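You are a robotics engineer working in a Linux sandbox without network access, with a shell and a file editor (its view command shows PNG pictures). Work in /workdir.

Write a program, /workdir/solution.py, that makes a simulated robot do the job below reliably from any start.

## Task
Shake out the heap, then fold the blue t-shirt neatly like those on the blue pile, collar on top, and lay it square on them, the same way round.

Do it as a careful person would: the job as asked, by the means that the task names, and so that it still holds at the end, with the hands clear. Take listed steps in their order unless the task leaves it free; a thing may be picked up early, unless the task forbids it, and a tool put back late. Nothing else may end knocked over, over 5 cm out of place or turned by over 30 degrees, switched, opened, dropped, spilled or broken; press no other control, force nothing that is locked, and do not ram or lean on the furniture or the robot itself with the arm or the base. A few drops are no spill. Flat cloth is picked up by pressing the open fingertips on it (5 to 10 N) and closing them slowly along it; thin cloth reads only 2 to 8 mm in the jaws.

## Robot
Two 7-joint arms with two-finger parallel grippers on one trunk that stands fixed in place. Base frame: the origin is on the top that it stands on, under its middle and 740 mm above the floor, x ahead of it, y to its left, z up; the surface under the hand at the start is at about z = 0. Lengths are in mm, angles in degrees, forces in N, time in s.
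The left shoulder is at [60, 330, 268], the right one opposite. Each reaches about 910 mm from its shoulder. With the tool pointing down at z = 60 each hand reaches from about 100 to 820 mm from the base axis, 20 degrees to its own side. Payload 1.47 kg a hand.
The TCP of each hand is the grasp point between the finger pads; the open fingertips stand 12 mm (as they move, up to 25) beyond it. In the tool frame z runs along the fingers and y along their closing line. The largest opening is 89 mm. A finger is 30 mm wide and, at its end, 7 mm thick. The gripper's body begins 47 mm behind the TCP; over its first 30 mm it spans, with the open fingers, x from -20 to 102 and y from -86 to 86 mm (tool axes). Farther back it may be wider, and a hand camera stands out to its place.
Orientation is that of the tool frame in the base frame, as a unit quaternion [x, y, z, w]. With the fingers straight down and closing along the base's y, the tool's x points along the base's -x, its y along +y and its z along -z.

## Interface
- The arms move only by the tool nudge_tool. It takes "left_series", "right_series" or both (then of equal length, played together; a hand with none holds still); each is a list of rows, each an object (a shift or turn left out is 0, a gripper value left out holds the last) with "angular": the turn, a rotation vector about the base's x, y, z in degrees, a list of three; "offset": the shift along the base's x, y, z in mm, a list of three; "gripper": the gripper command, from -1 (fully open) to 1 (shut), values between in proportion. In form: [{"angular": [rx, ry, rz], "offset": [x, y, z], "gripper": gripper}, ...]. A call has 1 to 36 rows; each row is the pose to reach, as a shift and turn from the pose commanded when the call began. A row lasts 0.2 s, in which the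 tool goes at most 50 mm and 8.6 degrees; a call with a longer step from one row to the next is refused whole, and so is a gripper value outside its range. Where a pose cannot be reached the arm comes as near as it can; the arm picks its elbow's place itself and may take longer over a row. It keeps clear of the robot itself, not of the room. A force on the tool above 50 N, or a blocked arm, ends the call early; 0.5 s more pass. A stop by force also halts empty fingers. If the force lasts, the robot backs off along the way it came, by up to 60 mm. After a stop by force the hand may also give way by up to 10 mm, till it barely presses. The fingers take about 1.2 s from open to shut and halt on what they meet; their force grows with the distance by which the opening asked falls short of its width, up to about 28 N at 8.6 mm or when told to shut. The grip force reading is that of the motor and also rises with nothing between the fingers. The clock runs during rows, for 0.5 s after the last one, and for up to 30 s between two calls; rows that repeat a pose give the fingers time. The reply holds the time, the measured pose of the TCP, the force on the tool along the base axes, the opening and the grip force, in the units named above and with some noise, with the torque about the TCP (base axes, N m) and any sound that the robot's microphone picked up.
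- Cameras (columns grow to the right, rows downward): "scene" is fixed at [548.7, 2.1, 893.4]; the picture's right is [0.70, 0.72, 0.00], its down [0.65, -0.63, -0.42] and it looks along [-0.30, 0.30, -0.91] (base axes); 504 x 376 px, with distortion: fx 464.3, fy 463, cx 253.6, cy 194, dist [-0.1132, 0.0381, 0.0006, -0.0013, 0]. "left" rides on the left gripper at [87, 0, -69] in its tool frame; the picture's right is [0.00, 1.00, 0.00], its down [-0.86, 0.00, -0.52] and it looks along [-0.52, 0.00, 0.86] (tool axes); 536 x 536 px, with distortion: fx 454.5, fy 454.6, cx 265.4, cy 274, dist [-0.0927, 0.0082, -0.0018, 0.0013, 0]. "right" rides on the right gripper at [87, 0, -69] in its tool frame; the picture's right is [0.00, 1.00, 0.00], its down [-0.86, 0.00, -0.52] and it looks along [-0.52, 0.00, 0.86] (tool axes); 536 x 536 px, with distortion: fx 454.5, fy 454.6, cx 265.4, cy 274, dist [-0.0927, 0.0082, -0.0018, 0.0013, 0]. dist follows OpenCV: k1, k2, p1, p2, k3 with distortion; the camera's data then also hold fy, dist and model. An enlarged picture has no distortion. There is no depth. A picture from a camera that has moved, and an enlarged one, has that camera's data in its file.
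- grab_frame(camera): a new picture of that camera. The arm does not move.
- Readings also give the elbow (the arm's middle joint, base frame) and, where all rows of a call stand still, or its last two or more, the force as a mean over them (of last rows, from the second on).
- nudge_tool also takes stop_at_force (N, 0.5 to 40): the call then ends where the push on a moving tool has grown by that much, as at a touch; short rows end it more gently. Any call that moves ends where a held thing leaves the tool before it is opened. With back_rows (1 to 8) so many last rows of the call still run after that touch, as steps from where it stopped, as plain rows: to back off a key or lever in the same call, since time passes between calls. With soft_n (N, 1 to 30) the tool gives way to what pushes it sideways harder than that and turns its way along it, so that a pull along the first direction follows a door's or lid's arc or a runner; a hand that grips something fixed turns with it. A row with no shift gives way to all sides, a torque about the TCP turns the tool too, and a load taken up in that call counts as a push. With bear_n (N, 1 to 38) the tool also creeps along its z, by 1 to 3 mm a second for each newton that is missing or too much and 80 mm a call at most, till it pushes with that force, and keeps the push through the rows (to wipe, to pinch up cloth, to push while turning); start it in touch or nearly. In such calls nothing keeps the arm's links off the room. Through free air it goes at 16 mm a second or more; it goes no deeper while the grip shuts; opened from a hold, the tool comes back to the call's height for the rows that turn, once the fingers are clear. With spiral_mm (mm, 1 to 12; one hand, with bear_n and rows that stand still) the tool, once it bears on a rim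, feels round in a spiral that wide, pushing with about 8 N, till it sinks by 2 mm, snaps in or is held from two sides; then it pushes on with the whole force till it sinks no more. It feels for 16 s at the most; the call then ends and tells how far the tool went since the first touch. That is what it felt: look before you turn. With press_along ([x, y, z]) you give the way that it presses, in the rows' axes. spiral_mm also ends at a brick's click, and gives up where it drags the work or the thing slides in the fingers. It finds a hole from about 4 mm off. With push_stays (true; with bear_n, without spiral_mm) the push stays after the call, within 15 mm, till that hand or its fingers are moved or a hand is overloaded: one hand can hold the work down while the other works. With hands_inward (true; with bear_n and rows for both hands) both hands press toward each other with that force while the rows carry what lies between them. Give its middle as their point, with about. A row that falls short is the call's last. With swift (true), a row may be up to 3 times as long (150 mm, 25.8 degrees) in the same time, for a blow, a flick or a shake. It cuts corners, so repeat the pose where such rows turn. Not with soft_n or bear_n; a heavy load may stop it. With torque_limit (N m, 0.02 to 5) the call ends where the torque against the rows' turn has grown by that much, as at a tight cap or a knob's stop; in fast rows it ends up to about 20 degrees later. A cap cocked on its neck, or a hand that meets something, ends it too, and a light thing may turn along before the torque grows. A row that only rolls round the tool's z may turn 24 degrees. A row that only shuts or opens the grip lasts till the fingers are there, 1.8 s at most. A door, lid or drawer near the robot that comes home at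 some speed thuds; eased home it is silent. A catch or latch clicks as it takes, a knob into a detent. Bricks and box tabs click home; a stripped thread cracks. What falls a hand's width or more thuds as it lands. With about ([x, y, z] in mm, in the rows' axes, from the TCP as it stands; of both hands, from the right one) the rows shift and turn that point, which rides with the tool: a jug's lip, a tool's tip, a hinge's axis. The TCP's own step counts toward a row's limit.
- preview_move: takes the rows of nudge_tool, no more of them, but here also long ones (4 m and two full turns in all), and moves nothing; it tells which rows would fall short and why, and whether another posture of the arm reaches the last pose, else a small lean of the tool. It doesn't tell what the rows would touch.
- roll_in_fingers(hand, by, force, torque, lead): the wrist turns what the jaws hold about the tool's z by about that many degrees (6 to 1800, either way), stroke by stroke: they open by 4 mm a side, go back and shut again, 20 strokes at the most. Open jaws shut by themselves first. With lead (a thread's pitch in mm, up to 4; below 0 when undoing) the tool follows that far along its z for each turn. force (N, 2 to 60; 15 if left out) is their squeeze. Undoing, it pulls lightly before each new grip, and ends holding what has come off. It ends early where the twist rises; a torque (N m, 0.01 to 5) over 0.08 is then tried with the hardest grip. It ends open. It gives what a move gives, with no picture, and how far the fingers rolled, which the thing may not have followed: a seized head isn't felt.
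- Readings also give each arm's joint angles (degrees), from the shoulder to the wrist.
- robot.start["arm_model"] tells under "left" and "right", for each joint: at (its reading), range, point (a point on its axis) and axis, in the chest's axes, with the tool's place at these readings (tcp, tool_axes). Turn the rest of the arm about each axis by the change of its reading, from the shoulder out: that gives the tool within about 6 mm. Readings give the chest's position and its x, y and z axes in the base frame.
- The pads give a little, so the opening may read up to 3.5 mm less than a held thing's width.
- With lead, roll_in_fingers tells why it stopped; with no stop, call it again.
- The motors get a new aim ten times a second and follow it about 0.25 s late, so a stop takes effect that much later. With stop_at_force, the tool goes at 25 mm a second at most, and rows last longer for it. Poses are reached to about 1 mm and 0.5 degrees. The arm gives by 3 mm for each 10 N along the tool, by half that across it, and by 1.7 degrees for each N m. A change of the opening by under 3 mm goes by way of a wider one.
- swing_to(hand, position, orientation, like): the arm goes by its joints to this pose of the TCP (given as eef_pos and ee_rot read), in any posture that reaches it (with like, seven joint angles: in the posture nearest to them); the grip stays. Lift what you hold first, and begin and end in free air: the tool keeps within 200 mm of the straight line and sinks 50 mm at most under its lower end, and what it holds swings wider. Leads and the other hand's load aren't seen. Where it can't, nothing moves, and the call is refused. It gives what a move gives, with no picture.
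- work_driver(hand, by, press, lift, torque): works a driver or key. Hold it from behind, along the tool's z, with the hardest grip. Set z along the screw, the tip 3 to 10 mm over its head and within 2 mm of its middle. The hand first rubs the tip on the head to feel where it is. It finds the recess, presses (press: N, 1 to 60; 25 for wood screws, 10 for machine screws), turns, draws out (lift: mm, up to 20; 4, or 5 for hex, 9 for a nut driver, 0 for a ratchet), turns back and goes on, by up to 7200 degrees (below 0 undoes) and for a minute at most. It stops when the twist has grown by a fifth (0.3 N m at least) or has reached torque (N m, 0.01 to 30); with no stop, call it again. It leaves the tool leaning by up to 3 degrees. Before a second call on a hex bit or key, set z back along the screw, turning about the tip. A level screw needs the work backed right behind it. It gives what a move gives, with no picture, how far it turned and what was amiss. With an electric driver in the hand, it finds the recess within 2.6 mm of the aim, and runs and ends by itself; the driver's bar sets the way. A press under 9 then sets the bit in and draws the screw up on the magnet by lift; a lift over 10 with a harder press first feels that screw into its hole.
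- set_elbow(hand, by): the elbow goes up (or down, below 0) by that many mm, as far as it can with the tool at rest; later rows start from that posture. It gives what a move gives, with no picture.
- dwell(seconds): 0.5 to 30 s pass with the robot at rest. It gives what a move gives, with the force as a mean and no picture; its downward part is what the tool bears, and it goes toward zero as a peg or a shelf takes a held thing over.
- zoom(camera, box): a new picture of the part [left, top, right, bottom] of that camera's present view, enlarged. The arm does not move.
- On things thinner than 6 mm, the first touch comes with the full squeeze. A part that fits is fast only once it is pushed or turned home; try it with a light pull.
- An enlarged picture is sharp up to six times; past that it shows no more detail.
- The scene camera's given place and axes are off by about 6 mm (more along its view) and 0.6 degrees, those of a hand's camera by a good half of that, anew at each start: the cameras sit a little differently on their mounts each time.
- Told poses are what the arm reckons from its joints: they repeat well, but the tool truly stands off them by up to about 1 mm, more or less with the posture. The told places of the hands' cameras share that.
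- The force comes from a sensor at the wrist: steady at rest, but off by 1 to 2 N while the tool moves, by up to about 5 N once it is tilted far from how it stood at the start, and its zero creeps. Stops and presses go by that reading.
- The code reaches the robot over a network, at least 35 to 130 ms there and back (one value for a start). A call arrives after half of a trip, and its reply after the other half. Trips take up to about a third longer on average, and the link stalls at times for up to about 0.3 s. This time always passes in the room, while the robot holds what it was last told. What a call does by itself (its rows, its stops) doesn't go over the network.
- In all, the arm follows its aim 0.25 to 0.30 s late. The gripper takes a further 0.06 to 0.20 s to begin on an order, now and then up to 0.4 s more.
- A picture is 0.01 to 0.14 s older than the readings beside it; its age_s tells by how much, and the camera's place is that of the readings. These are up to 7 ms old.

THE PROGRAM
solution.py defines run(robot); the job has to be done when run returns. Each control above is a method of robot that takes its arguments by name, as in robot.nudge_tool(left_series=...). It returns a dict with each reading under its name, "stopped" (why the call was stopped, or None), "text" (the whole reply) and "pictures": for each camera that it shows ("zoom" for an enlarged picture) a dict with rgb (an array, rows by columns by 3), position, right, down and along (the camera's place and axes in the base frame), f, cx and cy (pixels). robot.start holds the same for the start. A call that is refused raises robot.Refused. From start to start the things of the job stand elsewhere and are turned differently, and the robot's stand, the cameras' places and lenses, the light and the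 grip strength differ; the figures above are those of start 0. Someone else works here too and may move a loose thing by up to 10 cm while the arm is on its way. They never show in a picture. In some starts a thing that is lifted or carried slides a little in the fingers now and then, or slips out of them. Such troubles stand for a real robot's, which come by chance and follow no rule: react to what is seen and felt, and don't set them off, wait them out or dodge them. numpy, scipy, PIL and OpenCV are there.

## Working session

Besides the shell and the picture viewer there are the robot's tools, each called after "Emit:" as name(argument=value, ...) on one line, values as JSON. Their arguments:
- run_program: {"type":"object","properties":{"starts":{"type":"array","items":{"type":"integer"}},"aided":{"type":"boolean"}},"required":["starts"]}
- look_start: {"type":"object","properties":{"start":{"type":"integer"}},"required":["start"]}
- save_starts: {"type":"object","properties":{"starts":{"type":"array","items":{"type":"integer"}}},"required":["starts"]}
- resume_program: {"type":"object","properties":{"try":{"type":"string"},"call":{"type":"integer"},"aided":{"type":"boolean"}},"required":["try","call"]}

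Start 0 reads:
time: 0.0
left_eef_pos: [324.2, 423.0, 368.0]
left_ee_rot: [0.002, 1.0, 0.001, 0.001]
left_wrist_force: [0.0, 0.0, 0.0]
left_moment: [0.0, 0.0, 0.0]
left_finger_gap: 88.8
left_grasp_force: 0.0
left_joint angles: [-39.4, -39.1, 12.8, 126.7, 8.0, 91.6, 150.7]
left_elbow: [-44.9, 228.8, 528.0]
right_eef_pos: [462.4, 12.2, 326.6]
right_ee_rot: [0.0, 1.0, -0.001, 0.0]
right_wrist_force: [0.0, 0.0, 0.0]
right_moment: [0.0, 0.0, 0.0]
right_finger_gap: 88.8
right_grasp_force: 0.1
right_joint angles: [30.5, 10.2, 11.1, 88.5, -2.0, 81.6, -138.2]
right_elbow: [143.1, -268.9, 546.9]
chest position: [0.1, 0.2, 268.0]
chest axes: [[1.0, -0.0002, 0.0], [0.0002, 1.0, 0.0], [0.0, 0.0, 1.0]]
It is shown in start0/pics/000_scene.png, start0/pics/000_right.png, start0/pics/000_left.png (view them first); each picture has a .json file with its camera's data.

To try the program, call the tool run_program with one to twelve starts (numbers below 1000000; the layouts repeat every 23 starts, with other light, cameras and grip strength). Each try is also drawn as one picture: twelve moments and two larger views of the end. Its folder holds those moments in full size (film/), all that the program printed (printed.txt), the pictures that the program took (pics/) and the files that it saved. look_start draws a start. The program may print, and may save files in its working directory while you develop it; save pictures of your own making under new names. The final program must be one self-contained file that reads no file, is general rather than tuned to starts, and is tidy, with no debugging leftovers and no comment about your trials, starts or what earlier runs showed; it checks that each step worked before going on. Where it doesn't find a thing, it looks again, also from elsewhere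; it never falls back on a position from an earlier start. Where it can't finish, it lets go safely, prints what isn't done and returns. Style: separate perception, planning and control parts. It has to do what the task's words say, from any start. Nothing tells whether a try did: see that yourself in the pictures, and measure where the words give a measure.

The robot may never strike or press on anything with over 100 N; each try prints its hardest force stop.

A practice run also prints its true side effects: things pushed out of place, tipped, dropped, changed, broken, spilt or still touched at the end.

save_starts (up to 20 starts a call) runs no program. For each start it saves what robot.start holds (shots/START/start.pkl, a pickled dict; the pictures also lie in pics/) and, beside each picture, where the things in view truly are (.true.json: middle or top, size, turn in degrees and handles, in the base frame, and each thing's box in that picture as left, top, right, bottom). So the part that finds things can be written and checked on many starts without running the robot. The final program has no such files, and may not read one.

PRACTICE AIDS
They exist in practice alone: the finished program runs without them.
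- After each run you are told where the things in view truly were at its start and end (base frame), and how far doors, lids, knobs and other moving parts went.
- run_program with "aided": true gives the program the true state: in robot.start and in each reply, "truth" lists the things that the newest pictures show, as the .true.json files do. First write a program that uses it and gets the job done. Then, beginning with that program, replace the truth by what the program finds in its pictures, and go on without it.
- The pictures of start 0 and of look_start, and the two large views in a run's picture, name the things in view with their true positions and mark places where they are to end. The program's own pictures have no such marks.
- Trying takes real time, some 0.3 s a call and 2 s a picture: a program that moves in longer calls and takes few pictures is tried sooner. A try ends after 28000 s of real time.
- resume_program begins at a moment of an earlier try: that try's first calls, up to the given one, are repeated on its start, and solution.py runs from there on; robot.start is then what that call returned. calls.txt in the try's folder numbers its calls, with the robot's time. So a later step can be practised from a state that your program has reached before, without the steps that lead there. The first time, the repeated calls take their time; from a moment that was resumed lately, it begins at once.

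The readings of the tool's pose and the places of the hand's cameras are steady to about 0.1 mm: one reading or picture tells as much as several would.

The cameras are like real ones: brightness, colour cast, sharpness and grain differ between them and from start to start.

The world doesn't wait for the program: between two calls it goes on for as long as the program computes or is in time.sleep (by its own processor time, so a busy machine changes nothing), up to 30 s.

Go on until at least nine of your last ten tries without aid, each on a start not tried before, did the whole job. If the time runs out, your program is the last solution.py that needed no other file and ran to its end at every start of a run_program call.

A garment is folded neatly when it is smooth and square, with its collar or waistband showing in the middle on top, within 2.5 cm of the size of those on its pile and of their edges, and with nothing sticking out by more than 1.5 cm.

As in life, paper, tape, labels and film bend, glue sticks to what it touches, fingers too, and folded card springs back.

```bash
cd /workdir; ls -laR . | head -50; cat start0/pics/*.json; nproc; free -g; python3 -c "import numpy, scipy, cv2, PIL; print(numpy.__version__, scipy.__version__, cv2.__version__, PIL.__version__)"; python3 --version
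```

```text
.:
total 16
drwxr-xr-x  4 agent agent 4096 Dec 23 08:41 .
drwxr-xr-x 22 root  root  4096 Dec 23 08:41 ..
drwxr-xr-x  2 agent agent 4096 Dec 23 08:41 pics
drwxr-xr-x  3 agent agent 4096 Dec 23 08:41 start0

./pics:
total 8
drwxr-xr-x 2 agent agent 4096 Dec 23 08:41 .
drwxr-xr-x 4 agent agent 4096 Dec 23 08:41 ..

./start0:
total 12
drwxr-xr-x 3 agent agent 4096 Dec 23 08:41 .
drwxr-xr-x 4 agent agent 4096 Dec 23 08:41 ..
drwxr-xr-x 2 agent agent 4096 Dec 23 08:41 pics

./start0/pics:
total 920
drwxr-xr-x 2 agent agent   4096 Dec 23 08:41 .
drwxr-xr-x 3 agent agent   4096 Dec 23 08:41 ..
-rw-r--r-- 1 agent agent    271 Jan  1  1970 000_left.json
-rw-r--r-- 1 agent agent 347051 Jan  1  1970 000_left.png
-rw-r--r-- 1 agent agent    270 Jan  1  1970 000_right.json
-rw-r--r-- 1 agent agent 350103 Jan  1  1970 000_right.png
-rw-r--r-- 1 agent agent    270 Jan  1  1970 000_scene.json
-rw-r--r-- 1 agent agent 217782 Jan  1  1970 000_scene.png
{"position": [236.7, 423.0, 437.0], "right": [0.0032, 1.0, 0.0023], "down": [0.8544, -0.0039, 0.5196], "along": [0.5196, 0.0003, -0.8544], "f": 454.5, "cx": 265.4, "cy": 274.0, "fy": 454.6, "dist": [-0.0927, 0.0082, -0.0018, 0.0013, 0], "model": "radial", "age_s": 0.034}{"position": [375.9, 12.6, 396.3], "right": [0.0002, 1.0, -0.0007], "down": [0.8556, 0.0001, 0.5177], "along": [0.5177, -0.0008, -0.8556], "f": 454.5, "cx": 265.4, "cy": 274.0, "fy": 454.6, "dist": [-0.0927, 0.0082, -0.0018, 0.0013, 0], "model": "radial", "age_s": 0.02}{"position": [548.7, 2.1, 893.4], "right": [0.6975, 0.7166, 0.0], "down": [0.6489, -0.6316, -0.4242], "along": [-0.304, 0.2958, -0.9056], "f": 464.3, "cx": 253.6, "cy": 194.0, "fy": 463.0, "dist": [-0.1132, 0.0381, 0.0006, -0.0013, 0], "model": "radial", "age_s": 0.073}2
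               total        used        free      shared  buff/cache   available
Mem:               3           0           3           0           0           3
Swap:              0           0           0
2.3.5 1.16.1 4.12.0 12.3.0
Python 3.13.15
```

View /workdir/start0/pics/000_scene.png

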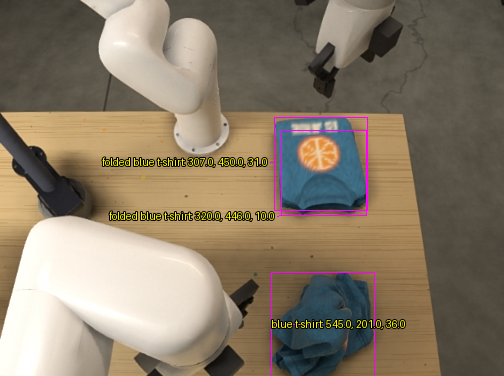

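View /workdir/start0/pics/000_right.png

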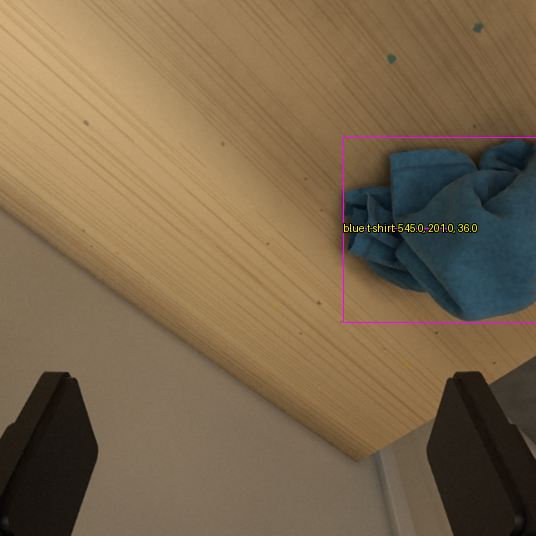

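View /workdir/start0/pics/000_left.png

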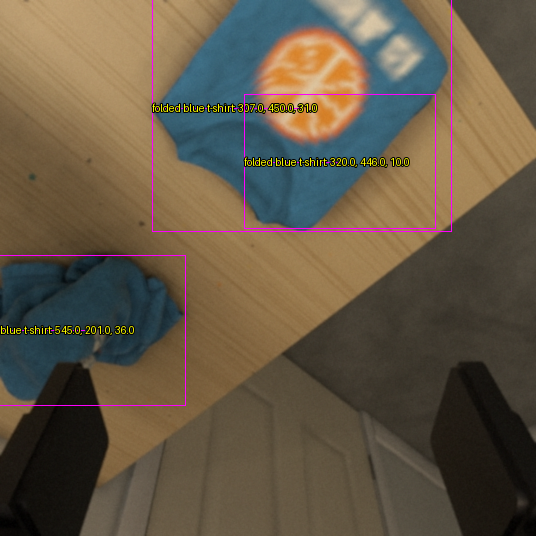

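Emit:
save_starts(starts=[0,1,2,3,4,5,6,7,8,9,10,11,12,13,14,15,16,17,18,19])

```text
shots/0: start.pkl, pics/000_scene.true.json, pics/000_right.true.json, pics/000_left.true.json
shots/1: start.pkl, pics/000_scene.true.json, pics/000_right.true.json, pics/000_left.true.json
shots/2: start.pkl, pics/000_scene.true.json, pics/000_right.true.json, pics/000_left.true.json
shots/3: start.pkl, pics/000_scene.true.json, pics/000_right.true.json, pics/000_left.true.json
shots/4: start.pkl, pics/000_scene.true.json, pics/000_right.true.json, pics/000_left.true.json
shots/5: start.pkl, pics/000_scene.true.json, pics/000_right.true.json, pics/000_left.true.json
shots/6: start.pkl, pics/000_scene.true.json, pics/000_right.true.json, pics/000_left.true.json
shots/7: start.pkl, pics/000_scene.true.json, pics/000_right.true.json, pics/000_left.true.json
shots/8: start.pkl, pics/000_scene.true.json, pics/000_right.true.json, pics/000_left.true.json
shots/9: start.pkl, pics/000_scene.true.json, pics/000_right.true.json, pics/000_left.true.json
shots/10: start.pkl, pics/000_scene.true.json, pics/000_right.true.json, pics/000_left.true.json
shots/11: start.pkl, pics/000_scene.true.json, pics/000_right.true.json, pics/000_left.true.json
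shots/12: start.pkl, pics/000_scene.true.json, pics/000_right.true.json, pics/000_left.true.json
shots/13: start.pkl, pics/000_scene.true.json, pics/000_right.true.json, pics/000_left.true.json
shots/14: start.pkl, pics/000_scene.true.json, pics/000_right.true.json, pics/000_left.true.json
shots/15: start.pkl, pics/000_scene.true.json, pics/000_right.true.json, pics/000_left.true.json
shots/16: start.pkl, pics/000_scene.true.json, pics/000_right.true.json, pics/000_left.true.json
shots/17: start.pkl, pics/000_scene.true.json, pics/000_right.true.json, pics/000_left.true.json
shots/18: start.pkl, pics/000_scene.true.json, pics/000_right.true.json, pics/000_left.true.json
shots/19: start.pkl, pics/000_scene.true.json, pics/000_right.true.json, pics/000_left.true.json
```

Emit:
look_start(start=1)

```text
time: 0.0
left_eef_pos: [422.7, 381.6, 320.7]
left_ee_rot: [0.0, 1.0, -0.001, 0.0]
left_wrist_force: [0.0, 0.0, 0.0]
left_moment: [0.0, 0.0, 0.0]
left_finger_gap: 88.9
left_grasp_force: 0.1
left_joint angles: [-58.8, -30.3, 39.3, 122.6, 18.9, 82.2, 153.7]
left_elbow: [29.9, 216.1, 542.0]
right_eef_pos: [462.4, 0.3, 346.8]
right_ee_rot: [-0.001, 1.0, 0.0, 0.0]
right_wrist_force: [0.0, 0.0, 0.0]
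right_moment: [0.0, 0.0, 0.0]
right_finger_gap: 88.9
right_grasp_force: 0.1
right_joint angles: [28.6, 8.8, 12.1, 86.9, -1.9, 84.4, -139.4]
right_elbow: [139.2, -275.0, 549.9]
chest position: [-0.1, -0.1, 268.0]
chest axes: [[1.0, -0.0002, 0.0], [0.0002, 1.0, 0.0], [0.0, 0.0, 1.0]]
pictures: runs/002_start1/pics/000_scene.png, runs/002_start1/pics/000_right.png, runs/002_start1/pics/000_left.png
```

Emit:
save_starts(starts=[20,21,22])

```text
shots/20: start.pkl, pics/000_scene.true.json, pics/000_right.true.json, pics/000_left.true.json
shots/21: start.pkl, pics/000_scene.true.json, pics/000_right.true.json, pics/000_left.true.json
shots/22: start.pkl, pics/000_scene.true.json, pics/000_right.true.json, pics/000_left.true.json
```

```bash
cd /workdir; cat shots/0/pics/000_scene.true.json; echo; python3 -c "
import pickle
d=pickle.load(open('shots/0/start.pkl','rb'))
for k,v in d.items():
    if k=='pictures':
        for c,p in v.items():
            print(c,{a:(b if a!='rgb' else b.shape) for a,b in p.items()})
    else: print(k,v)
"
```

```text
{"time_s": 0.0, "things": [{"name": "blue t-shirt", "centre": [545.0, 201.0, 36.0], "corners": [[504.0, 305.0, 9.0], [522.0, 86.0, 5.0], [601.0, 122.0, 13.0], [560.0, 319.0, 6.0]], "top_z": 125.0, "own_corners": [[483.0, 250.0, 2.0], [547.0, 214.0, 2.0], [526.0, 99.0, 1.0], [553.0, 300.0, 1.0]], "lies_open": 0.19, "neck": [603.0, 140.0, 5.0], "box": [271, 272, 374, 380]}, {"name": "folded blue t-shirt", "centre": [307.0, 450.0, 31.0], "size": [189.0, 229.0, 21.0], "yaw": -130.0, "tilt": 0, "foot_top_z": [21.0, 42.0], "box": [274, 117, 367, 210]}, {"name": "folded blue t-shirt", "centre": [320.0, 446.0, 10.0], "size": [189.0, 229.0, 21.0], "yaw": -133.0, "tilt": 0, "foot_top_z": [-2.0, 22.0], "box": [281, 130, 366, 215]}]}
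stopped None
text time: 0.0
left_eef_pos: [324.2, 423.0, 368.0]
left_ee_rot: [0.002, 1.0, 0.001, 0.001]
left_wrist_force: [0.0, 0.0, 0.0]
left_moment: [0.0, 0.0, 0.0]
left_finger_gap: 88.8
left_grasp_force: 0.0
left_joint angles: [-39.4, -39.1, 12.8, 126.7, 8.0, 91.6, 150.7]
left_elbow: [-44.9, 228.8, 528.0]
right_eef_pos: [462.4, 12.2, 326.6]
right_ee_rot: [0.0, 1.0, -0.001, 0.0]
right_wrist_force: [0.0, 0.0, 0.0]
right_moment: [0.0, 0.0, 0.0]
right_finger_gap: 88.8
right_grasp_force: 0.1
right_joint angles: [30.5, 10.2, 11.1, 88.5, -2.0, 81.6, -138.2]
right_elbow: [143.1, -268.9, 546.9]
chest position: [0.1, 0.2, 268.0]
chest axes: [[1.0, -0.0002, 0.0], [0.0002, 1.0, 0.0], [0.0, 0.0, 1.0]]
time 0.0
left_eef_pos [324.2, 423.0, 368.0]
left_ee_rot [0.002, 1.0, 0.001, 0.001]
left_wrist_force [0.0, 0.0, 0.0]
left_moment [0.0, 0.0, 0.0]
left_finger_gap 88.8
left_grasp_force 0.0
left_joint angles [-39.4, -39.1, 12.8, 126.7, 8.0, 91.6, 150.7]
left_elbow [-44.9, 228.8, 528.0]
right_eef_pos [462.4, 12.2, 326.6]
right_ee_rot [0.0, 1.0, -0.001, 0.0]
right_wrist_force [0.0, 0.0, 0.0]
right_moment [0.0, 0.0, 0.0]
right_finger_gap 88.8
right_grasp_force 0.1
right_joint angles [30.5, 10.2, 11.1, 88.5, -2.0, 81.6, -138.2]
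right_elbow [143.1, -268.9, 546.9]
chest position [0.1, 0.2, 268.0]
chest axes [[1.0, -0.0002, 0.0], [0.0002, 1.0, 0.0], [0.0, 0.0, 1.0]]
scene {'position': array([548.7,   2.1, 893.4]), 'right': array([0.6975, 0.7166, 0.    ]), 'down': array([ 0.6489, -0.6316, -0.4242]), 'along': array([-0.304 ,  0.2958, -0.9056]), 'f': 464.3, 'cx': 253.6, 'cy': 194.0, 'fy': 463.0, 'dist': array([-0.1132,  0.0381,  0.0006, -0.0013,  0.    ]), 'model': 'radial', 'age_s': 0.073, 'rgb': (376, 504, 3)}
right {'position': array([375.9,  12.6, 396.3]), 'right': array([ 2.e-04,  1.e+00, -7.e-04]), 'down': array([8.556e-01, 1.000e-04, 5.177e-01]), 'along': array([ 5.177e-01, -8.000e-04, -8.556e-01]), 'f': 454.5, 'cx': 265.4, 'cy': 274.0, 'fy': 454.6, 'dist': array([-0.0927,  0.0082, -0.0018,  0.0013,  0.    ]), 'model': 'radial', 'age_s': 0.02, 'rgb': (536, 536, 3)}
left {'position': array([236.7, 423. , 437. ]), 'right': array([0.0032, 1.    , 0.0023]), 'down': array([ 0.8544, -0.0039,  0.5196]), 'along': array([ 5.196e-01,  3.000e-04, -8.544e-01]), 'f': 454.5, 'cx': 265.4, 'cy': 274.0, 'fy': 454.6, 'dist': array([-0.0927,  0.0082, -0.0018,  0.0013,  0.    ]), 'model': 'radial', 'age_s': 0.034, 'rgb': (536, 536, 3)}
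arm_model {'left': {'at': [-39.38, -39.1, 12.75, 126.67, 7.95, 91.59, 150.67], 'range': [[-175.0, 175.0], [-116.0, 118.0], [-175.0, 175.0], [-3.0, 181.0], [-175.0, 175.0], [-95.0, 178.0], [-175.0, 175.0]], 'point': [[60.0, 330.0, 0.0], [60.0, 330.0, 0.0], [-82.8, 212.7, 227.4], [-44.8, 229.0, 259.7], [257.4, 385.4, 346.7], [257.4, 385.4, 346.7], [323.9, 422.6, 249.9]], 'axis': [[0.0, 0.0, -1.0], [-0.6345, 0.7729, 0.0], [0.4875, 0.4002, -0.776], [-0.4865, 0.8625, 0.1392], [-0.8727, -0.4874, -0.03], [-0.4876, 0.8731, 0.001], [-0.0015, -0.0019, 1.0]], 'slides': [False, False, False, False, False, False, False], 'tcp': [324.1, 422.9, 100.1], 'tool_axes': [[-1.0, 0.0026, -0.0015], [0.0026, 1.0, 0.002], [0.0015, 0.0019, -1.0]]}, 'right': {'at': [30.53, 10.16, 11.12, 88.49, -1.99, 81.61, -138.23], 'range': [[-175.0, 175.0], [-116.0, 118.0], [-175.0, 175.0], [-3.0, 181.0], [-175.0, 175.0], [-95.0, 178.0], [-175.0, 175.0]], 'point': [[60.0, -330.0, 0.0], [60.0, -330.0, 0.0], [104.5, -303.7, 288.4], [143.0, -269.3, 279.4], [406.0, -38.0, 305.6], [406.0, -38.0, 305.6], [462.6, 12.6, 208.5]], 'axis': [[0.0, 0.0, 1.0], [-0.5081, 0.8613, 0.0], [0.1519, 0.0896, 0.9843], [-0.662, 0.7487, 0.034], [0.7377, 0.6589, -0.147], [-0.6662, 0.7458, -0.0003], [-0.0007, -0.001, -1.0]], 'slides': [False, False, False, False, False, False, False], 'tcp': [462.5, 12.4, 58.7], 'tool_axes': [[-1.0, 0.0, 0.0007], [0.0, 1.0, -0.001], [-0.0007, -0.001, -1.0]]}}
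```

```bash
cd /workdir; mkdir -p dev view; cat > dev/sheet.py <<'E'
import pickle, json, numpy as np, cv2
ims=[]
for s in range(23):
    d=pickle.load(open(f'shots/{s}/start.pkl','rb'))
    p=d['pictures']['scene']
    im=p['rgb'][:,:,::-1].copy()
    print(s, im.shape, np.round(p['position']), p['along'], p['f'], 'L',d['left_eef_pos'],'R',d['right_eef_pos'], d['arm_model']['left']['point'][0], d['chest position'])
    T={}
    for c in ('scene','left','right'):
        for t in json.load(open(f'shots/{s}/pics/000_{c}.true.json'))['things']:
            T[(t['name'],tuple(t['centre']))]=t
    for t in T.values():
        print('    ',{k:v for k,v in t.items() if k not in('box','corners')})
    im=cv2.resize(im,(504,376))
    cv2.putText(im,str(s),(5,25),0,0.9,(0,0,255),2)
    ims.append(im)
ims.append(np.zeros_like(ims[0]))
for k in range(2):
    cv2.imwrite(f'view/sheet{k}.png',np.vstack([np.hstack(ims[k*12+r*3:k*12+r*3+3]) for r in range(4)]))
E
python3 dev/sheet.py
```

```text
0 (376, 504, 3) [549.   2. 893.] [-0.304   0.2958 -0.9056] 464.3 L [324.2, 423.0, 368.0] R [462.4, 12.2, 326.6] [60.0, 330.0, 0.0] [0.1, 0.2, 268.0]
     {'name': 'blue t-shirt', 'centre': [545.0, 201.0, 36.0], 'top_z': 125.0, 'own_corners': [[483.0, 250.0, 2.0], [547.0, 214.0, 2.0], [526.0, 99.0, 1.0], [553.0, 300.0, 1.0]], 'lies_open': 0.19, 'neck': [603.0, 140.0, 5.0]}
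     {'name': 'folded blue t-shirt', 'centre': [307.0, 450.0, 31.0], 'size': [189.0, 229.0, 21.0], 'yaw': -130.0, 'tilt': 0, 'foot_top_z': [21.0, 42.0]}
     {'name': 'folded blue t-shirt', 'centre': [320.0, 446.0, 10.0], 'size': [189.0, 229.0, 21.0], 'yaw': -133.0, 'tilt': 0, 'foot_top_z': [-2.0, 22.0]}
1 (376, 504, 3) [519. 115. 891.] [-0.2345  0.0799 -0.9688] 464.3 L [422.7, 381.6, 320.7] R [462.4, 0.3, 346.8] [60.0, 330.0, 0.0] [-0.1, -0.1, 268.0]
     {'name': 'blue t-shirt', 'centre': [487.0, 148.0, 36.0], 'top_z': 125.0, 'own_corners': [[427.0, 199.0, 2.0], [489.0, 161.0, 2.0], [464.0, 47.0, 1.0], [498.0, 247.0, 1.0]], 'lies_open': 0.19, 'neck': [542.0, 86.0, 5.0]}
     {'name': 'folded blue t-shirt', 'centre': [359.0, 472.0, 31.0], 'size': [189.0, 229.0, 21.0], 'yaw': -127.0, 'tilt': 0, 'foot_top_z': [21.0, 42.0]}
     {'name': 'folded blue t-shirt', 'centre': [374.0, 471.0, 10.0], 'size': [189.0, 229.0, 21.0], 'yaw': -130.0, 'tilt': 0, 'foot_top_z': [-2.0, 22.0]}
2 (376, 504, 3) [526. 385. 928.] [-0.1403 -0.2352 -0.9618] 464.3 L [387.8, 509.9, 305.6] R [391.7, 15.4, 372.2] [60.0, 330.0, 0.0] [0.0, -0.0, 267.9]
     {'name': 'blue t-shirt', 'centre': [531.0, 228.0, 36.0], 'top_z': 125.0, 'own_corners': [[475.0, 283.0, 2.0], [534.0, 240.0, 2.0], [501.0, 129.0, 1.0], [550.0, 325.0, 1.0]], 'lies_open': 0.19, 'neck': [582.0, 161.0, 5.0]}
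     {'name': 'folded blue t-shirt', 'centre': [404.0, 491.0, 31.0], 'size': [189.0, 229.0, 21.0], 'yaw': -135.0, 'tilt': 0, 'foot_top_z': [21.0, 42.0]}
     {'name': 'folded blue t-shirt', 'centre': [413.0, 486.0, 10.0], 'size': [189.0, 229.0, 21.0], 'yaw': -137.0, 'tilt': 0, 'foot_top_z': [-2.0, 22.0]}
3 (376, 504, 3) [ 497. -390.  900.] [-0.2534  0.1181 -0.9601] 464.3 L [386.4, -66.0, 303.8] R [418.0, -476.3, 371.2] [60.0, 330.0, 0.0] [0.1, 0.2, 268.0]
     {'name': 'blue t-shirt', 'centre': [367.0, -375.0, 36.0], 'top_z': 125.0, 'own_corners': [[416.0, -312.0, 2.0], [380.0, -376.0, 2.0], [265.0, -356.0, 1.0], [466.0, -382.0, 1.0]], 'lies_open': 0.2, 'neck': [307.0, -432.0, 5.0]}
     {'name': 'folded blue t-shirt', 'centre': [624.0, -216.0, 31.0], 'size': [189.0, 229.0, 21.0], 'yaw': 125.0, 'tilt': 0, 'foot_top_z': [21.0, 42.0]}
     {'name': 'folded blue t-shirt', 'centre': [615.0, -221.0, 10.0], 'size': [189.0, 229.0, 21.0], 'yaw': 122.0, 'tilt': 0, 'foot_top_z': [-2.0, 22.0]}
4 (376, 504, 3) [668. 286. 866.] [-0.3368 -0.0108 -0.9415] 464.3 L [383.6, 471.2, 371.0] R [385.6, 67.4, 331.3] [60.0, 330.0, 0.0] [0.2, 0.1, 268.0]
     {'name': 'blue t-shirt', 'centre': [592.0, 284.0, 36.0], 'top_z': 125.0, 'own_corners': [[526.0, 328.0, 2.0], [592.0, 297.0, 2.0], [580.0, 181.0, 1.0], [592.0, 384.0, 1.0]], 'lies_open': 0.2, 'neck': [654.0, 229.0, 5.0]}
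     {'name': 'folded blue t-shirt', 'centre': [416.0, 526.0, 31.0], 'size': [189.0, 229.0, 21.0], 'yaw': -128.0, 'tilt': 0, 'foot_top_z': [21.0, 42.0]}
     {'name': 'folded blue t-shirt', 'centre': [431.0, 524.0, 10.0], 'size': [189.0, 229.0, 21.0], 'yaw': -131.0, 'tilt': 0, 'foot_top_z': [-2.0, 22.0]}
5 (376, 504, 3) [169. 168. 908.] [ 0.2106  0.3084 -0.9277] 464.3 L [391.5, 507.4, 352.0] R [387.7, 55.0, 337.4] [60.0, 330.0, 0.0] [-0.1, -0.1, 268.0]
     {'name': 'blue t-shirt', 'centre': [413.0, 454.0, 36.0], 'top_z': 125.0, 'own_corners': [[335.0, 468.0, 2.0], [408.0, 466.0, 2.0], [443.0, 355.0, 1.0], [373.0, 545.0, 1.0]], 'lies_open': 0.2, 'neck': [492.0, 428.0, 5.0]}
     {'name': 'folded blue t-shirt', 'centre': [114.0, 545.0, 31.0], 'size': [189.0, 229.0, 21.0], 'yaw': -79.0, 'tilt': 0, 'foot_top_z': [21.0, 42.0]}
     {'name': 'folded blue t-shirt', 'centre': [125.0, 557.0, 10.0], 'size': [189.0, 229.0, 21.0], 'yaw': -81.0, 'tilt': 0, 'foot_top_z': [-2.0, 22.0]}
6 (376, 504, 3) [497. 258. 871.] [-0.222  -0.1691 -0.9603] 464.3 L [356.3, 357.1, 334.4] R [461.8, 30.6, 343.4] [60.0, 330.0, 0.0] [-0.0, 0.1, 268.0]
     {'name': 'blue t-shirt', 'centre': [457.0, 147.0, 36.0], 'top_z': 125.0, 'own_corners': [[404.0, 206.0, 2.0], [461.0, 160.0, 2.0], [421.0, 50.0, 1.0], [482.0, 244.0, 1.0]], 'lies_open': 0.19, 'neck': [503.0, 78.0, 5.0]}
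     {'name': 'folded blue t-shirt', 'centre': [359.0, 484.0, 31.0], 'size': [189.0, 229.0, 21.0], 'yaw': -138.0, 'tilt': 0, 'foot_top_z': [21.0, 42.0]}
     {'name': 'folded blue t-shirt', 'centre': [367.0, 478.0, 10.0], 'size': [189.0, 229.0, 21.0], 'yaw': -140.0, 'tilt': 0, 'foot_top_z': [-2.0, 22.0]}
7 (376, 504, 3) [457. 195. 904.] [-0.1602 -0.0844 -0.9835] 464.3 L [398.8, 422.1, 281.4] R [462.6, -4.2, 360.6] [60.0, 330.0, 0.0] [0.0, 0.0, 268.0]
     {'name': 'blue t-shirt', 'centre': [483.0, 157.0, 36.0], 'top_z': 125.0, 'own_corners': [[411.0, 189.0, 2.0], [481.0, 170.0, 2.0], [489.0, 53.0, 1.0], [466.0, 255.0, 1.0]], 'lies_open': 0.19, 'neck': [554.0, 112.0, 5.0]}
     {'name': 'folded blue t-shirt', 'centre': [325.0, 446.0, 31.0], 'size': [189.0, 229.0, 21.0], 'yaw': -137.0, 'tilt': 0, 'foot_top_z': [21.0, 42.0]}
     {'name': 'folded blue t-shirt', 'centre': [333.0, 439.0, 10.0], 'size': [189.0, 229.0, 21.0], 'yaw': -139.0, 'tilt': 0, 'foot_top_z': [-2.0, 22.0]}
8 (376, 504, 3) [578. 110. 909.] [-0.3494  0.0986 -0.9318] 464.3 L [347.8, 305.1, 373.7] R [531.4, -16.1, 285.0] [60.0, 330.0, 0.0] [0.1, -0.2, 268.1]
     {'name': 'blue t-shirt', 'centre': [472.0, 147.0, 36.0], 'top_z': 125.0, 'own_corners': [[415.0, 202.0, 2.0], [475.0, 160.0, 2.0], [444.0, 47.0, 1.0], [489.0, 245.0, 1.0]], 'lies_open': 0.2, 'neck': [524.0, 82.0, 5.0]}
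     {'name': 'folded blue t-shirt', 'centre': [289.0, 431.0, 31.0], 'size': [189.0, 229.0, 21.0], 'yaw': -135.0, 'tilt': 0, 'foot_top_z': [21.0, 42.0]}
     {'name': 'folded blue t-shirt', 'centre': [298.0, 426.0, 10.0], 'size': [189.0, 229.0, 21.0], 'yaw': -137.0, 'tilt': 0, 'foot_top_z': [-2.0, 22.0]}
9 (376, 504, 3) [388. 151. 911.] [ 0.0801  0.1318 -0.988 ] 464.3 L [357.0, 399.6, 337.9] R [385.6, 70.4, 366.3] [60.0, 330.0, 0.0] [-0.1, 0.1, 267.9]
     {'name': 'blue t-shirt', 'centre': [601.0, 273.0, 36.0], 'top_z': 125.0, 'own_corners': [[550.0, 334.0, 2.0], [605.0, 286.0, 2.0], [562.0, 177.0, 1.0], [628.0, 369.0, 1.0]], 'lies_open': 0.19, 'neck': [646.0, 203.0, 5.0]}
     {'name': 'folded blue t-shirt', 'centre': [369.0, 480.0, 31.0], 'size': [189.0, 229.0, 21.0], 'yaw': -142.0, 'tilt': 0, 'foot_top_z': [21.0, 42.0]}
     {'name': 'folded blue t-shirt', 'centre': [373.0, 470.0, 10.0], 'size': [189.0, 229.0, 21.0], 'yaw': -145.0, 'tilt': 0, 'foot_top_z': [-2.0, 22.0]}
10 (376, 504, 3) [553.   3. 857.] [-0.303   0.2603 -0.9167] 464.3 L [340.8, 312.8, 365.5] R [463.4, 4.9, 366.9] [60.0, 330.0, 0.0] [0.0, -0.0, 268.1]
     {'name': 'blue t-shirt', 'centre': [466.0, 138.0, 36.0], 'top_z': 125.0, 'own_corners': [[434.0, 210.0, 2.0], [473.0, 149.0, 2.0], [401.0, 57.0, 1.0], [519.0, 222.0, 1.0]], 'lies_open': 0.19, 'neck': [489.0, 57.0, 5.0]}
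     {'name': 'folded blue t-shirt', 'centre': [356.0, 461.0, 31.0], 'size': [189.0, 229.0, 21.0], 'yaw': -134.0, 'tilt': 0, 'foot_top_z': [21.0, 42.0]}
     {'name': 'folded blue t-shirt', 'centre': [366.0, 456.0, 10.0], 'size': [189.0, 229.0, 21.0], 'yaw': -137.0, 'tilt': 0, 'foot_top_z': [-2.0, 22.0]}
11 (376, 504, 3) [688. 202. 873.] [-0.3474  0.0613 -0.9357] 464.3 L [393.8, 505.6, 293.1] R [462.3, 23.2, 325.9] [60.0, 330.0, 0.0] [-0.2, -0.1, 268.0]
     {'name': 'blue t-shirt', 'centre': [589.0, 242.0, 36.0], 'top_z': 125.0, 'own_corners': [[522.0, 285.0, 2.0], [589.0, 255.0, 2.0], [580.0, 139.0, 1.0], [587.0, 342.0, 1.0]], 'lies_open': 0.19, 'neck': [652.0, 187.0, 5.0]}
     {'name': 'folded blue t-shirt', 'centre': [414.0, 518.0, 31.0], 'size': [189.0, 229.0, 21.0], 'yaw': -127.0, 'tilt': 0, 'foot_top_z': [21.0, 42.0]}
     {'name': 'folded blue t-shirt', 'centre': [430.0, 518.0, 10.0], 'size': [189.0, 229.0, 21.0], 'yaw': -129.0, 'tilt': 0, 'foot_top_z': [-2.0, 22.0]}
12 (376, 504, 3) [484.  90. 901.] [-0.1736  0.1054 -0.9792] 464.3 L [435.7, 430.9, 294.7] R [462.8, 7.4, 267.2] [60.0, 330.0, 0.0] [0.1, -0.2, 267.9]
     {'name': 'blue t-shirt', 'centre': [491.0, 157.0, 36.0], 'top_z': 125.0, 'own_corners': [[427.0, 202.0, 2.0], [492.0, 170.0, 2.0], [478.0, 54.0, 1.0], [494.0, 257.0, 1.0]], 'lies_open': 0.2, 'neck': [552.0, 100.0, 5.0]}
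     {'name': 'folded blue t-shirt', 'centre': [294.0, 425.0, 31.0], 'size': [189.0, 229.0, 21.0], 'yaw': -135.0, 'tilt': 0, 'foot_top_z': [21.0, 42.0]}
     {'name': 'folded blue t-shirt', 'centre': [303.0, 420.0, 10.0], 'size': [189.0, 229.0, 21.0], 'yaw': -137.0, 'tilt': 0, 'foot_top_z': [-2.0, 22.0]}
13 (376, 504, 3) [520. 247. 922.] [-0.2105 -0.1406 -0.9674] 464.3 L [455.5, 455.2, 299.9] R [462.7, -8.8, 313.0] [60.0, 330.0, 0.0] [0.1, -0.1, 268.1]
     {'name': 'blue t-shirt', 'centre': [537.0, 180.0, 36.0], 'top_z': 125.0, 'own_corners': [[466.0, 216.0, 2.0], [536.0, 193.0, 2.0], [538.0, 77.0, 1.0], [525.0, 279.0, 1.0]], 'lies_open': 0.2, 'neck': [605.0, 133.0, 5.0]}
     {'name': 'folded blue t-shirt', 'centre': [345.0, 500.0, 31.0], 'size': [189.0, 229.0, 21.0], 'yaw': -132.0, 'tilt': 0, 'foot_top_z': [21.0, 42.0]}
     {'name': 'folded blue t-shirt', 'centre': [357.0, 496.0, 10.0], 'size': [189.0, 229.0, 21.0], 'yaw': -134.0, 'tilt': 0, 'foot_top_z': [-2.0, 22.0]}
14 (376, 504, 3) [627. 157. 920.] [-0.3334  0.0116 -0.9427] 464.3 L [412.4, 494.6, 328.0] R [462.9, -2.1, 363.9] [60.0, 330.0, 0.0] [0.0, -0.1, 268.1]
     {'name': 'blue t-shirt', 'centre': [547.0, 206.0, 36.0], 'top_z': 125.0, 'own_corners': [[474.0, 236.0, 2.0], [545.0, 219.0, 2.0], [556.0, 103.0, 1.0], [527.0, 304.0, 1.0]], 'lies_open': 0.19, 'neck': [619.0, 164.0, 5.0]}
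     {'name': 'folded blue t-shirt', 'centre': [345.0, 478.0, 31.0], 'size': [189.0, 229.0, 21.0], 'yaw': -143.0, 'tilt': 0, 'foot_top_z': [21.0, 42.0]}
     {'name': 'folded blue t-shirt', 'centre': [349.0, 468.0, 10.0], 'size': [189.0, 229.0, 21.0], 'yaw': -145.0, 'tilt': 0, 'foot_top_z': [-2.0, 22.0]}
15 (376, 504, 3) [284. 118. 898.] [ 0.1413  0.0471 -0.9889] 464.3 L [369.7, 427.7, 345.8] R [389.0, 38.9, 311.6] [60.0, 330.0, 0.0] [0.1, 0.1, 267.9]
     {'name': 'blue t-shirt', 'centre': [519.0, 161.0, 36.0], 'top_z': 125.0, 'own_corners': [[486.0, 233.0, 2.0], [526.0, 172.0, 2.0], [455.0, 79.0, 1.0], [571.0, 246.0, 1.0]], 'lies_open': 0.19, 'neck': [543.0, 81.0, 5.0]}
     {'name': 'folded blue t-shirt', 'centre': [315.0, 431.0, 31.0], 'size': [189.0, 229.0, 21.0], 'yaw': -139.0, 'tilt': 0, 'foot_top_z': [21.0, 42.0]}
     {'name': 'folded blue t-shirt', 'centre': [321.0, 423.0, 10.0], 'size': [189.0, 229.0, 21.0], 'yaw': -142.0, 'tilt': 0, 'foot_top_z': [-2.0, 22.0]}
16 (376, 504, 3) [623. 257. 929.] [-0.3309 -0.1159 -0.9365] 464.3 L [403.2, 511.8, 334.1] R [462.7, 11.8, 315.1] [60.0, 330.0, 0.0] [-0.1, -0.1, 268.1]
     {'name': 'blue t-shirt', 'centre': [532.0, 226.0, 36.0], 'top_z': 125.0, 'own_corners': [[487.0, 292.0, 2.0], [537.0, 238.0, 2.0], [482.0, 135.0, 1.0], [570.0, 318.0, 1.0]], 'lies_open': 0.2, 'neck': [568.0, 151.0, 5.0]}
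     {'name': 'folded blue t-shirt', 'centre': [346.0, 475.0, 31.0], 'size': [189.0, 229.0, 21.0], 'yaw': -132.0, 'tilt': 0, 'foot_top_z': [21.0, 42.0]}
     {'name': 'folded blue t-shirt', 'centre': [358.0, 471.0, 10.0], 'size': [189.0, 229.0, 21.0], 'yaw': -134.0, 'tilt': 0, 'foot_top_z': [-2.0, 22.0]}
17 (376, 504, 3) [681. 324. 906.] [-0.2501 -0.0404 -0.9674] 464.3 L [370.6, 522.7, 318.7] R [387.5, 57.4, 315.3] [60.0, 330.0, 0.0] [-0.0, 0.2, 267.9]
     {'name': 'blue t-shirt', 'centre': [652.0, 343.0, 36.0], 'top_z': 125.0, 'own_corners': [[621.0, 416.0, 2.0], [659.0, 354.0, 2.0], [586.0, 263.0, 1.0], [707.0, 427.0, 1.0]], 'lies_open': 0.2, 'neck': [673.0, 263.0, 5.0]}
     {'name': 'folded blue t-shirt', 'centre': [497.0, 608.0, 31.0], 'size': [189.0, 229.0, 21.0], 'yaw': -150.0, 'tilt': 0, 'foot_top_z': [21.0, 42.0]}
     {'name': 'folded blue t-shirt', 'centre': [504.0, 601.0, 10.0], 'size': [189.0, 229.0, 21.0], 'yaw': -152.0, 'tilt': 0, 'foot_top_z': [-2.0, 22.0]}
18 (376, 504, 3) [420. 189. 890.] [-0.0988 -0.0601 -0.9933] 464.3 L [407.7, 445.8, 281.7] R [390.2, 33.7, 335.1] [60.0, 330.0, 0.0] [-0.1, 0.1, 267.8]
     {'name': 'blue t-shirt', 'centre': [457.0, 147.0, 36.0], 'top_z': 125.0, 'own_corners': [[399.0, 201.0, 2.0], [459.0, 160.0, 2.0], [428.0, 47.0, 1.0], [473.0, 245.0, 1.0]], 'lies_open': 0.19, 'neck': [508.0, 82.0, 5.0]}
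     {'name': 'folded blue t-shirt', 'centre': [307.0, 440.0, 31.0], 'size': [189.0, 229.0, 21.0], 'yaw': -143.0, 'tilt': 0, 'foot_top_z': [21.0, 42.0]}
     {'name': 'folded blue t-shirt', 'centre': [312.0, 431.0, 10.0], 'size': [189.0, 229.0, 21.0], 'yaw': -146.0, 'tilt': 0, 'foot_top_z': [-2.0, 22.0]}
19 (376, 504, 3) [436. 243. 937.] [ 0.1286  0.0544 -0.9902] 464.3 L [400.7, 499.9, 272.2] R [388.6, 46.2, 356.7] [60.0, 330.0, 0.0] [0.1, 0.1, 268.0]
     {'name': 'blue t-shirt', 'centre': [615.0, 284.0, 36.0], 'top_z': 125.0, 'own_corners': [[577.0, 353.0, 2.0], [621.0, 295.0, 2.0], [557.0, 198.0, 1.0], [661.0, 372.0, 1.0]], 'lies_open': 0.2, 'neck': [644.0, 205.0, 5.0]}
     {'name': 'folded blue t-shirt', 'centre': [487.0, 592.0, 31.0], 'size': [189.0, 229.0, 21.0], 'yaw': -131.0, 'tilt': 0, 'foot_top_z': [21.0, 42.0]}
     {'name': 'folded blue t-shirt', 'centre': [500.0, 588.0, 10.0], 'size': [189.0, 229.0, 21.0], 'yaw': -134.0, 'tilt': 0, 'foot_top_z': [-2.0, 22.0]}
20 (376, 504, 3) [309. 127. 929.] [ 0.0964  0.0265 -0.995 ] 464.3 L [386.2, 512.1, 283.1] R [461.9, 25.0, 336.8] [60.0, 330.0, 0.0] [-0.0, -0.0, 267.9]
     {'name': 'blue t-shirt', 'centre': [497.0, 144.0, 36.0], 'top_z': 125.0, 'own_corners': [[451.0, 208.0, 2.0], [502.0, 156.0, 2.0], [450.0, 51.0, 1.0], [532.0, 237.0, 1.0]], 'lies_open': 0.19, 'neck': [535.0, 69.0, 5.0]}
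     {'name': 'folded blue t-shirt', 'centre': [309.0, 423.0, 31.0], 'size': [189.0, 229.0, 21.0], 'yaw': -144.0, 'tilt': 0, 'foot_top_z': [21.0, 42.0]}
     {'name': 'folded blue t-shirt', 'centre': [313.0, 414.0, 10.0], 'size': [189.0, 229.0, 21.0], 'yaw': -146.0, 'tilt': 0, 'foot_top_z': [-2.0, 22.0]}
21 (376, 504, 3) [639. 148. 867.] [-0.3172  0.1616 -0.9345] 464.3 L [410.3, 491.4, 312.7] R [388.7, 41.8, 308.7] [60.0, 330.0, 0.0] [-0.0, -0.1, 267.9]
     {'name': 'blue t-shirt', 'centre': [537.0, 196.0, 36.0], 'top_z': 125.0, 'own_corners': [[465.0, 230.0, 2.0], [535.0, 209.0, 2.0], [541.0, 92.0, 1.0], [522.0, 295.0, 1.0]], 'lies_open': 0.19, 'neck': [606.0, 150.0, 5.0]}
     {'name': 'folded blue t-shirt', 'centre': [345.0, 459.0, 31.0], 'size': [189.0, 229.0, 21.0], 'yaw': -130.0, 'tilt': 0, 'foot_top_z': [21.0, 42.0]}
     {'name': 'folded blue t-shirt', 'centre': [359.0, 457.0, 10.0], 'size': [189.0, 229.0, 21.0], 'yaw': -132.0, 'tilt': 0, 'foot_top_z': [-2.0, 22.0]}
22 (376, 504, 3) [634. 302. 884.] [-0.2855 -0.0554 -0.9568] 464.3 L [327.3, 455.2, 376.7] R [389.7, 36.7, 321.8] [60.0, 330.0, 0.0] [0.1, -0.1, 268.1]
     {'name': 'blue t-shirt', 'centre': [596.0, 314.0, 36.0], 'top_z': 125.0, 'own_corners': [[554.0, 382.0, 2.0], [602.0, 326.0, 2.0], [543.0, 225.0, 1.0], [637.0, 405.0, 1.0]], 'lies_open': 0.19, 'neck': [629.0, 238.0, 5.0]}
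     {'name': 'folded blue t-shirt', 'centre': [377.0, 519.0, 31.0], 'size': [189.0, 229.0, 21.0], 'yaw': -132.0, 'tilt': 0, 'foot_top_z': [21.0, 42.0]}
     {'name': 'folded blue t-shirt', 'centre': [389.0, 515.0, 10.0], 'size': [189.0, 229.0, 21.0], 'yaw': -135.0, 'tilt': 0, 'foot_top_z': [-2.0, 22.0]}
```

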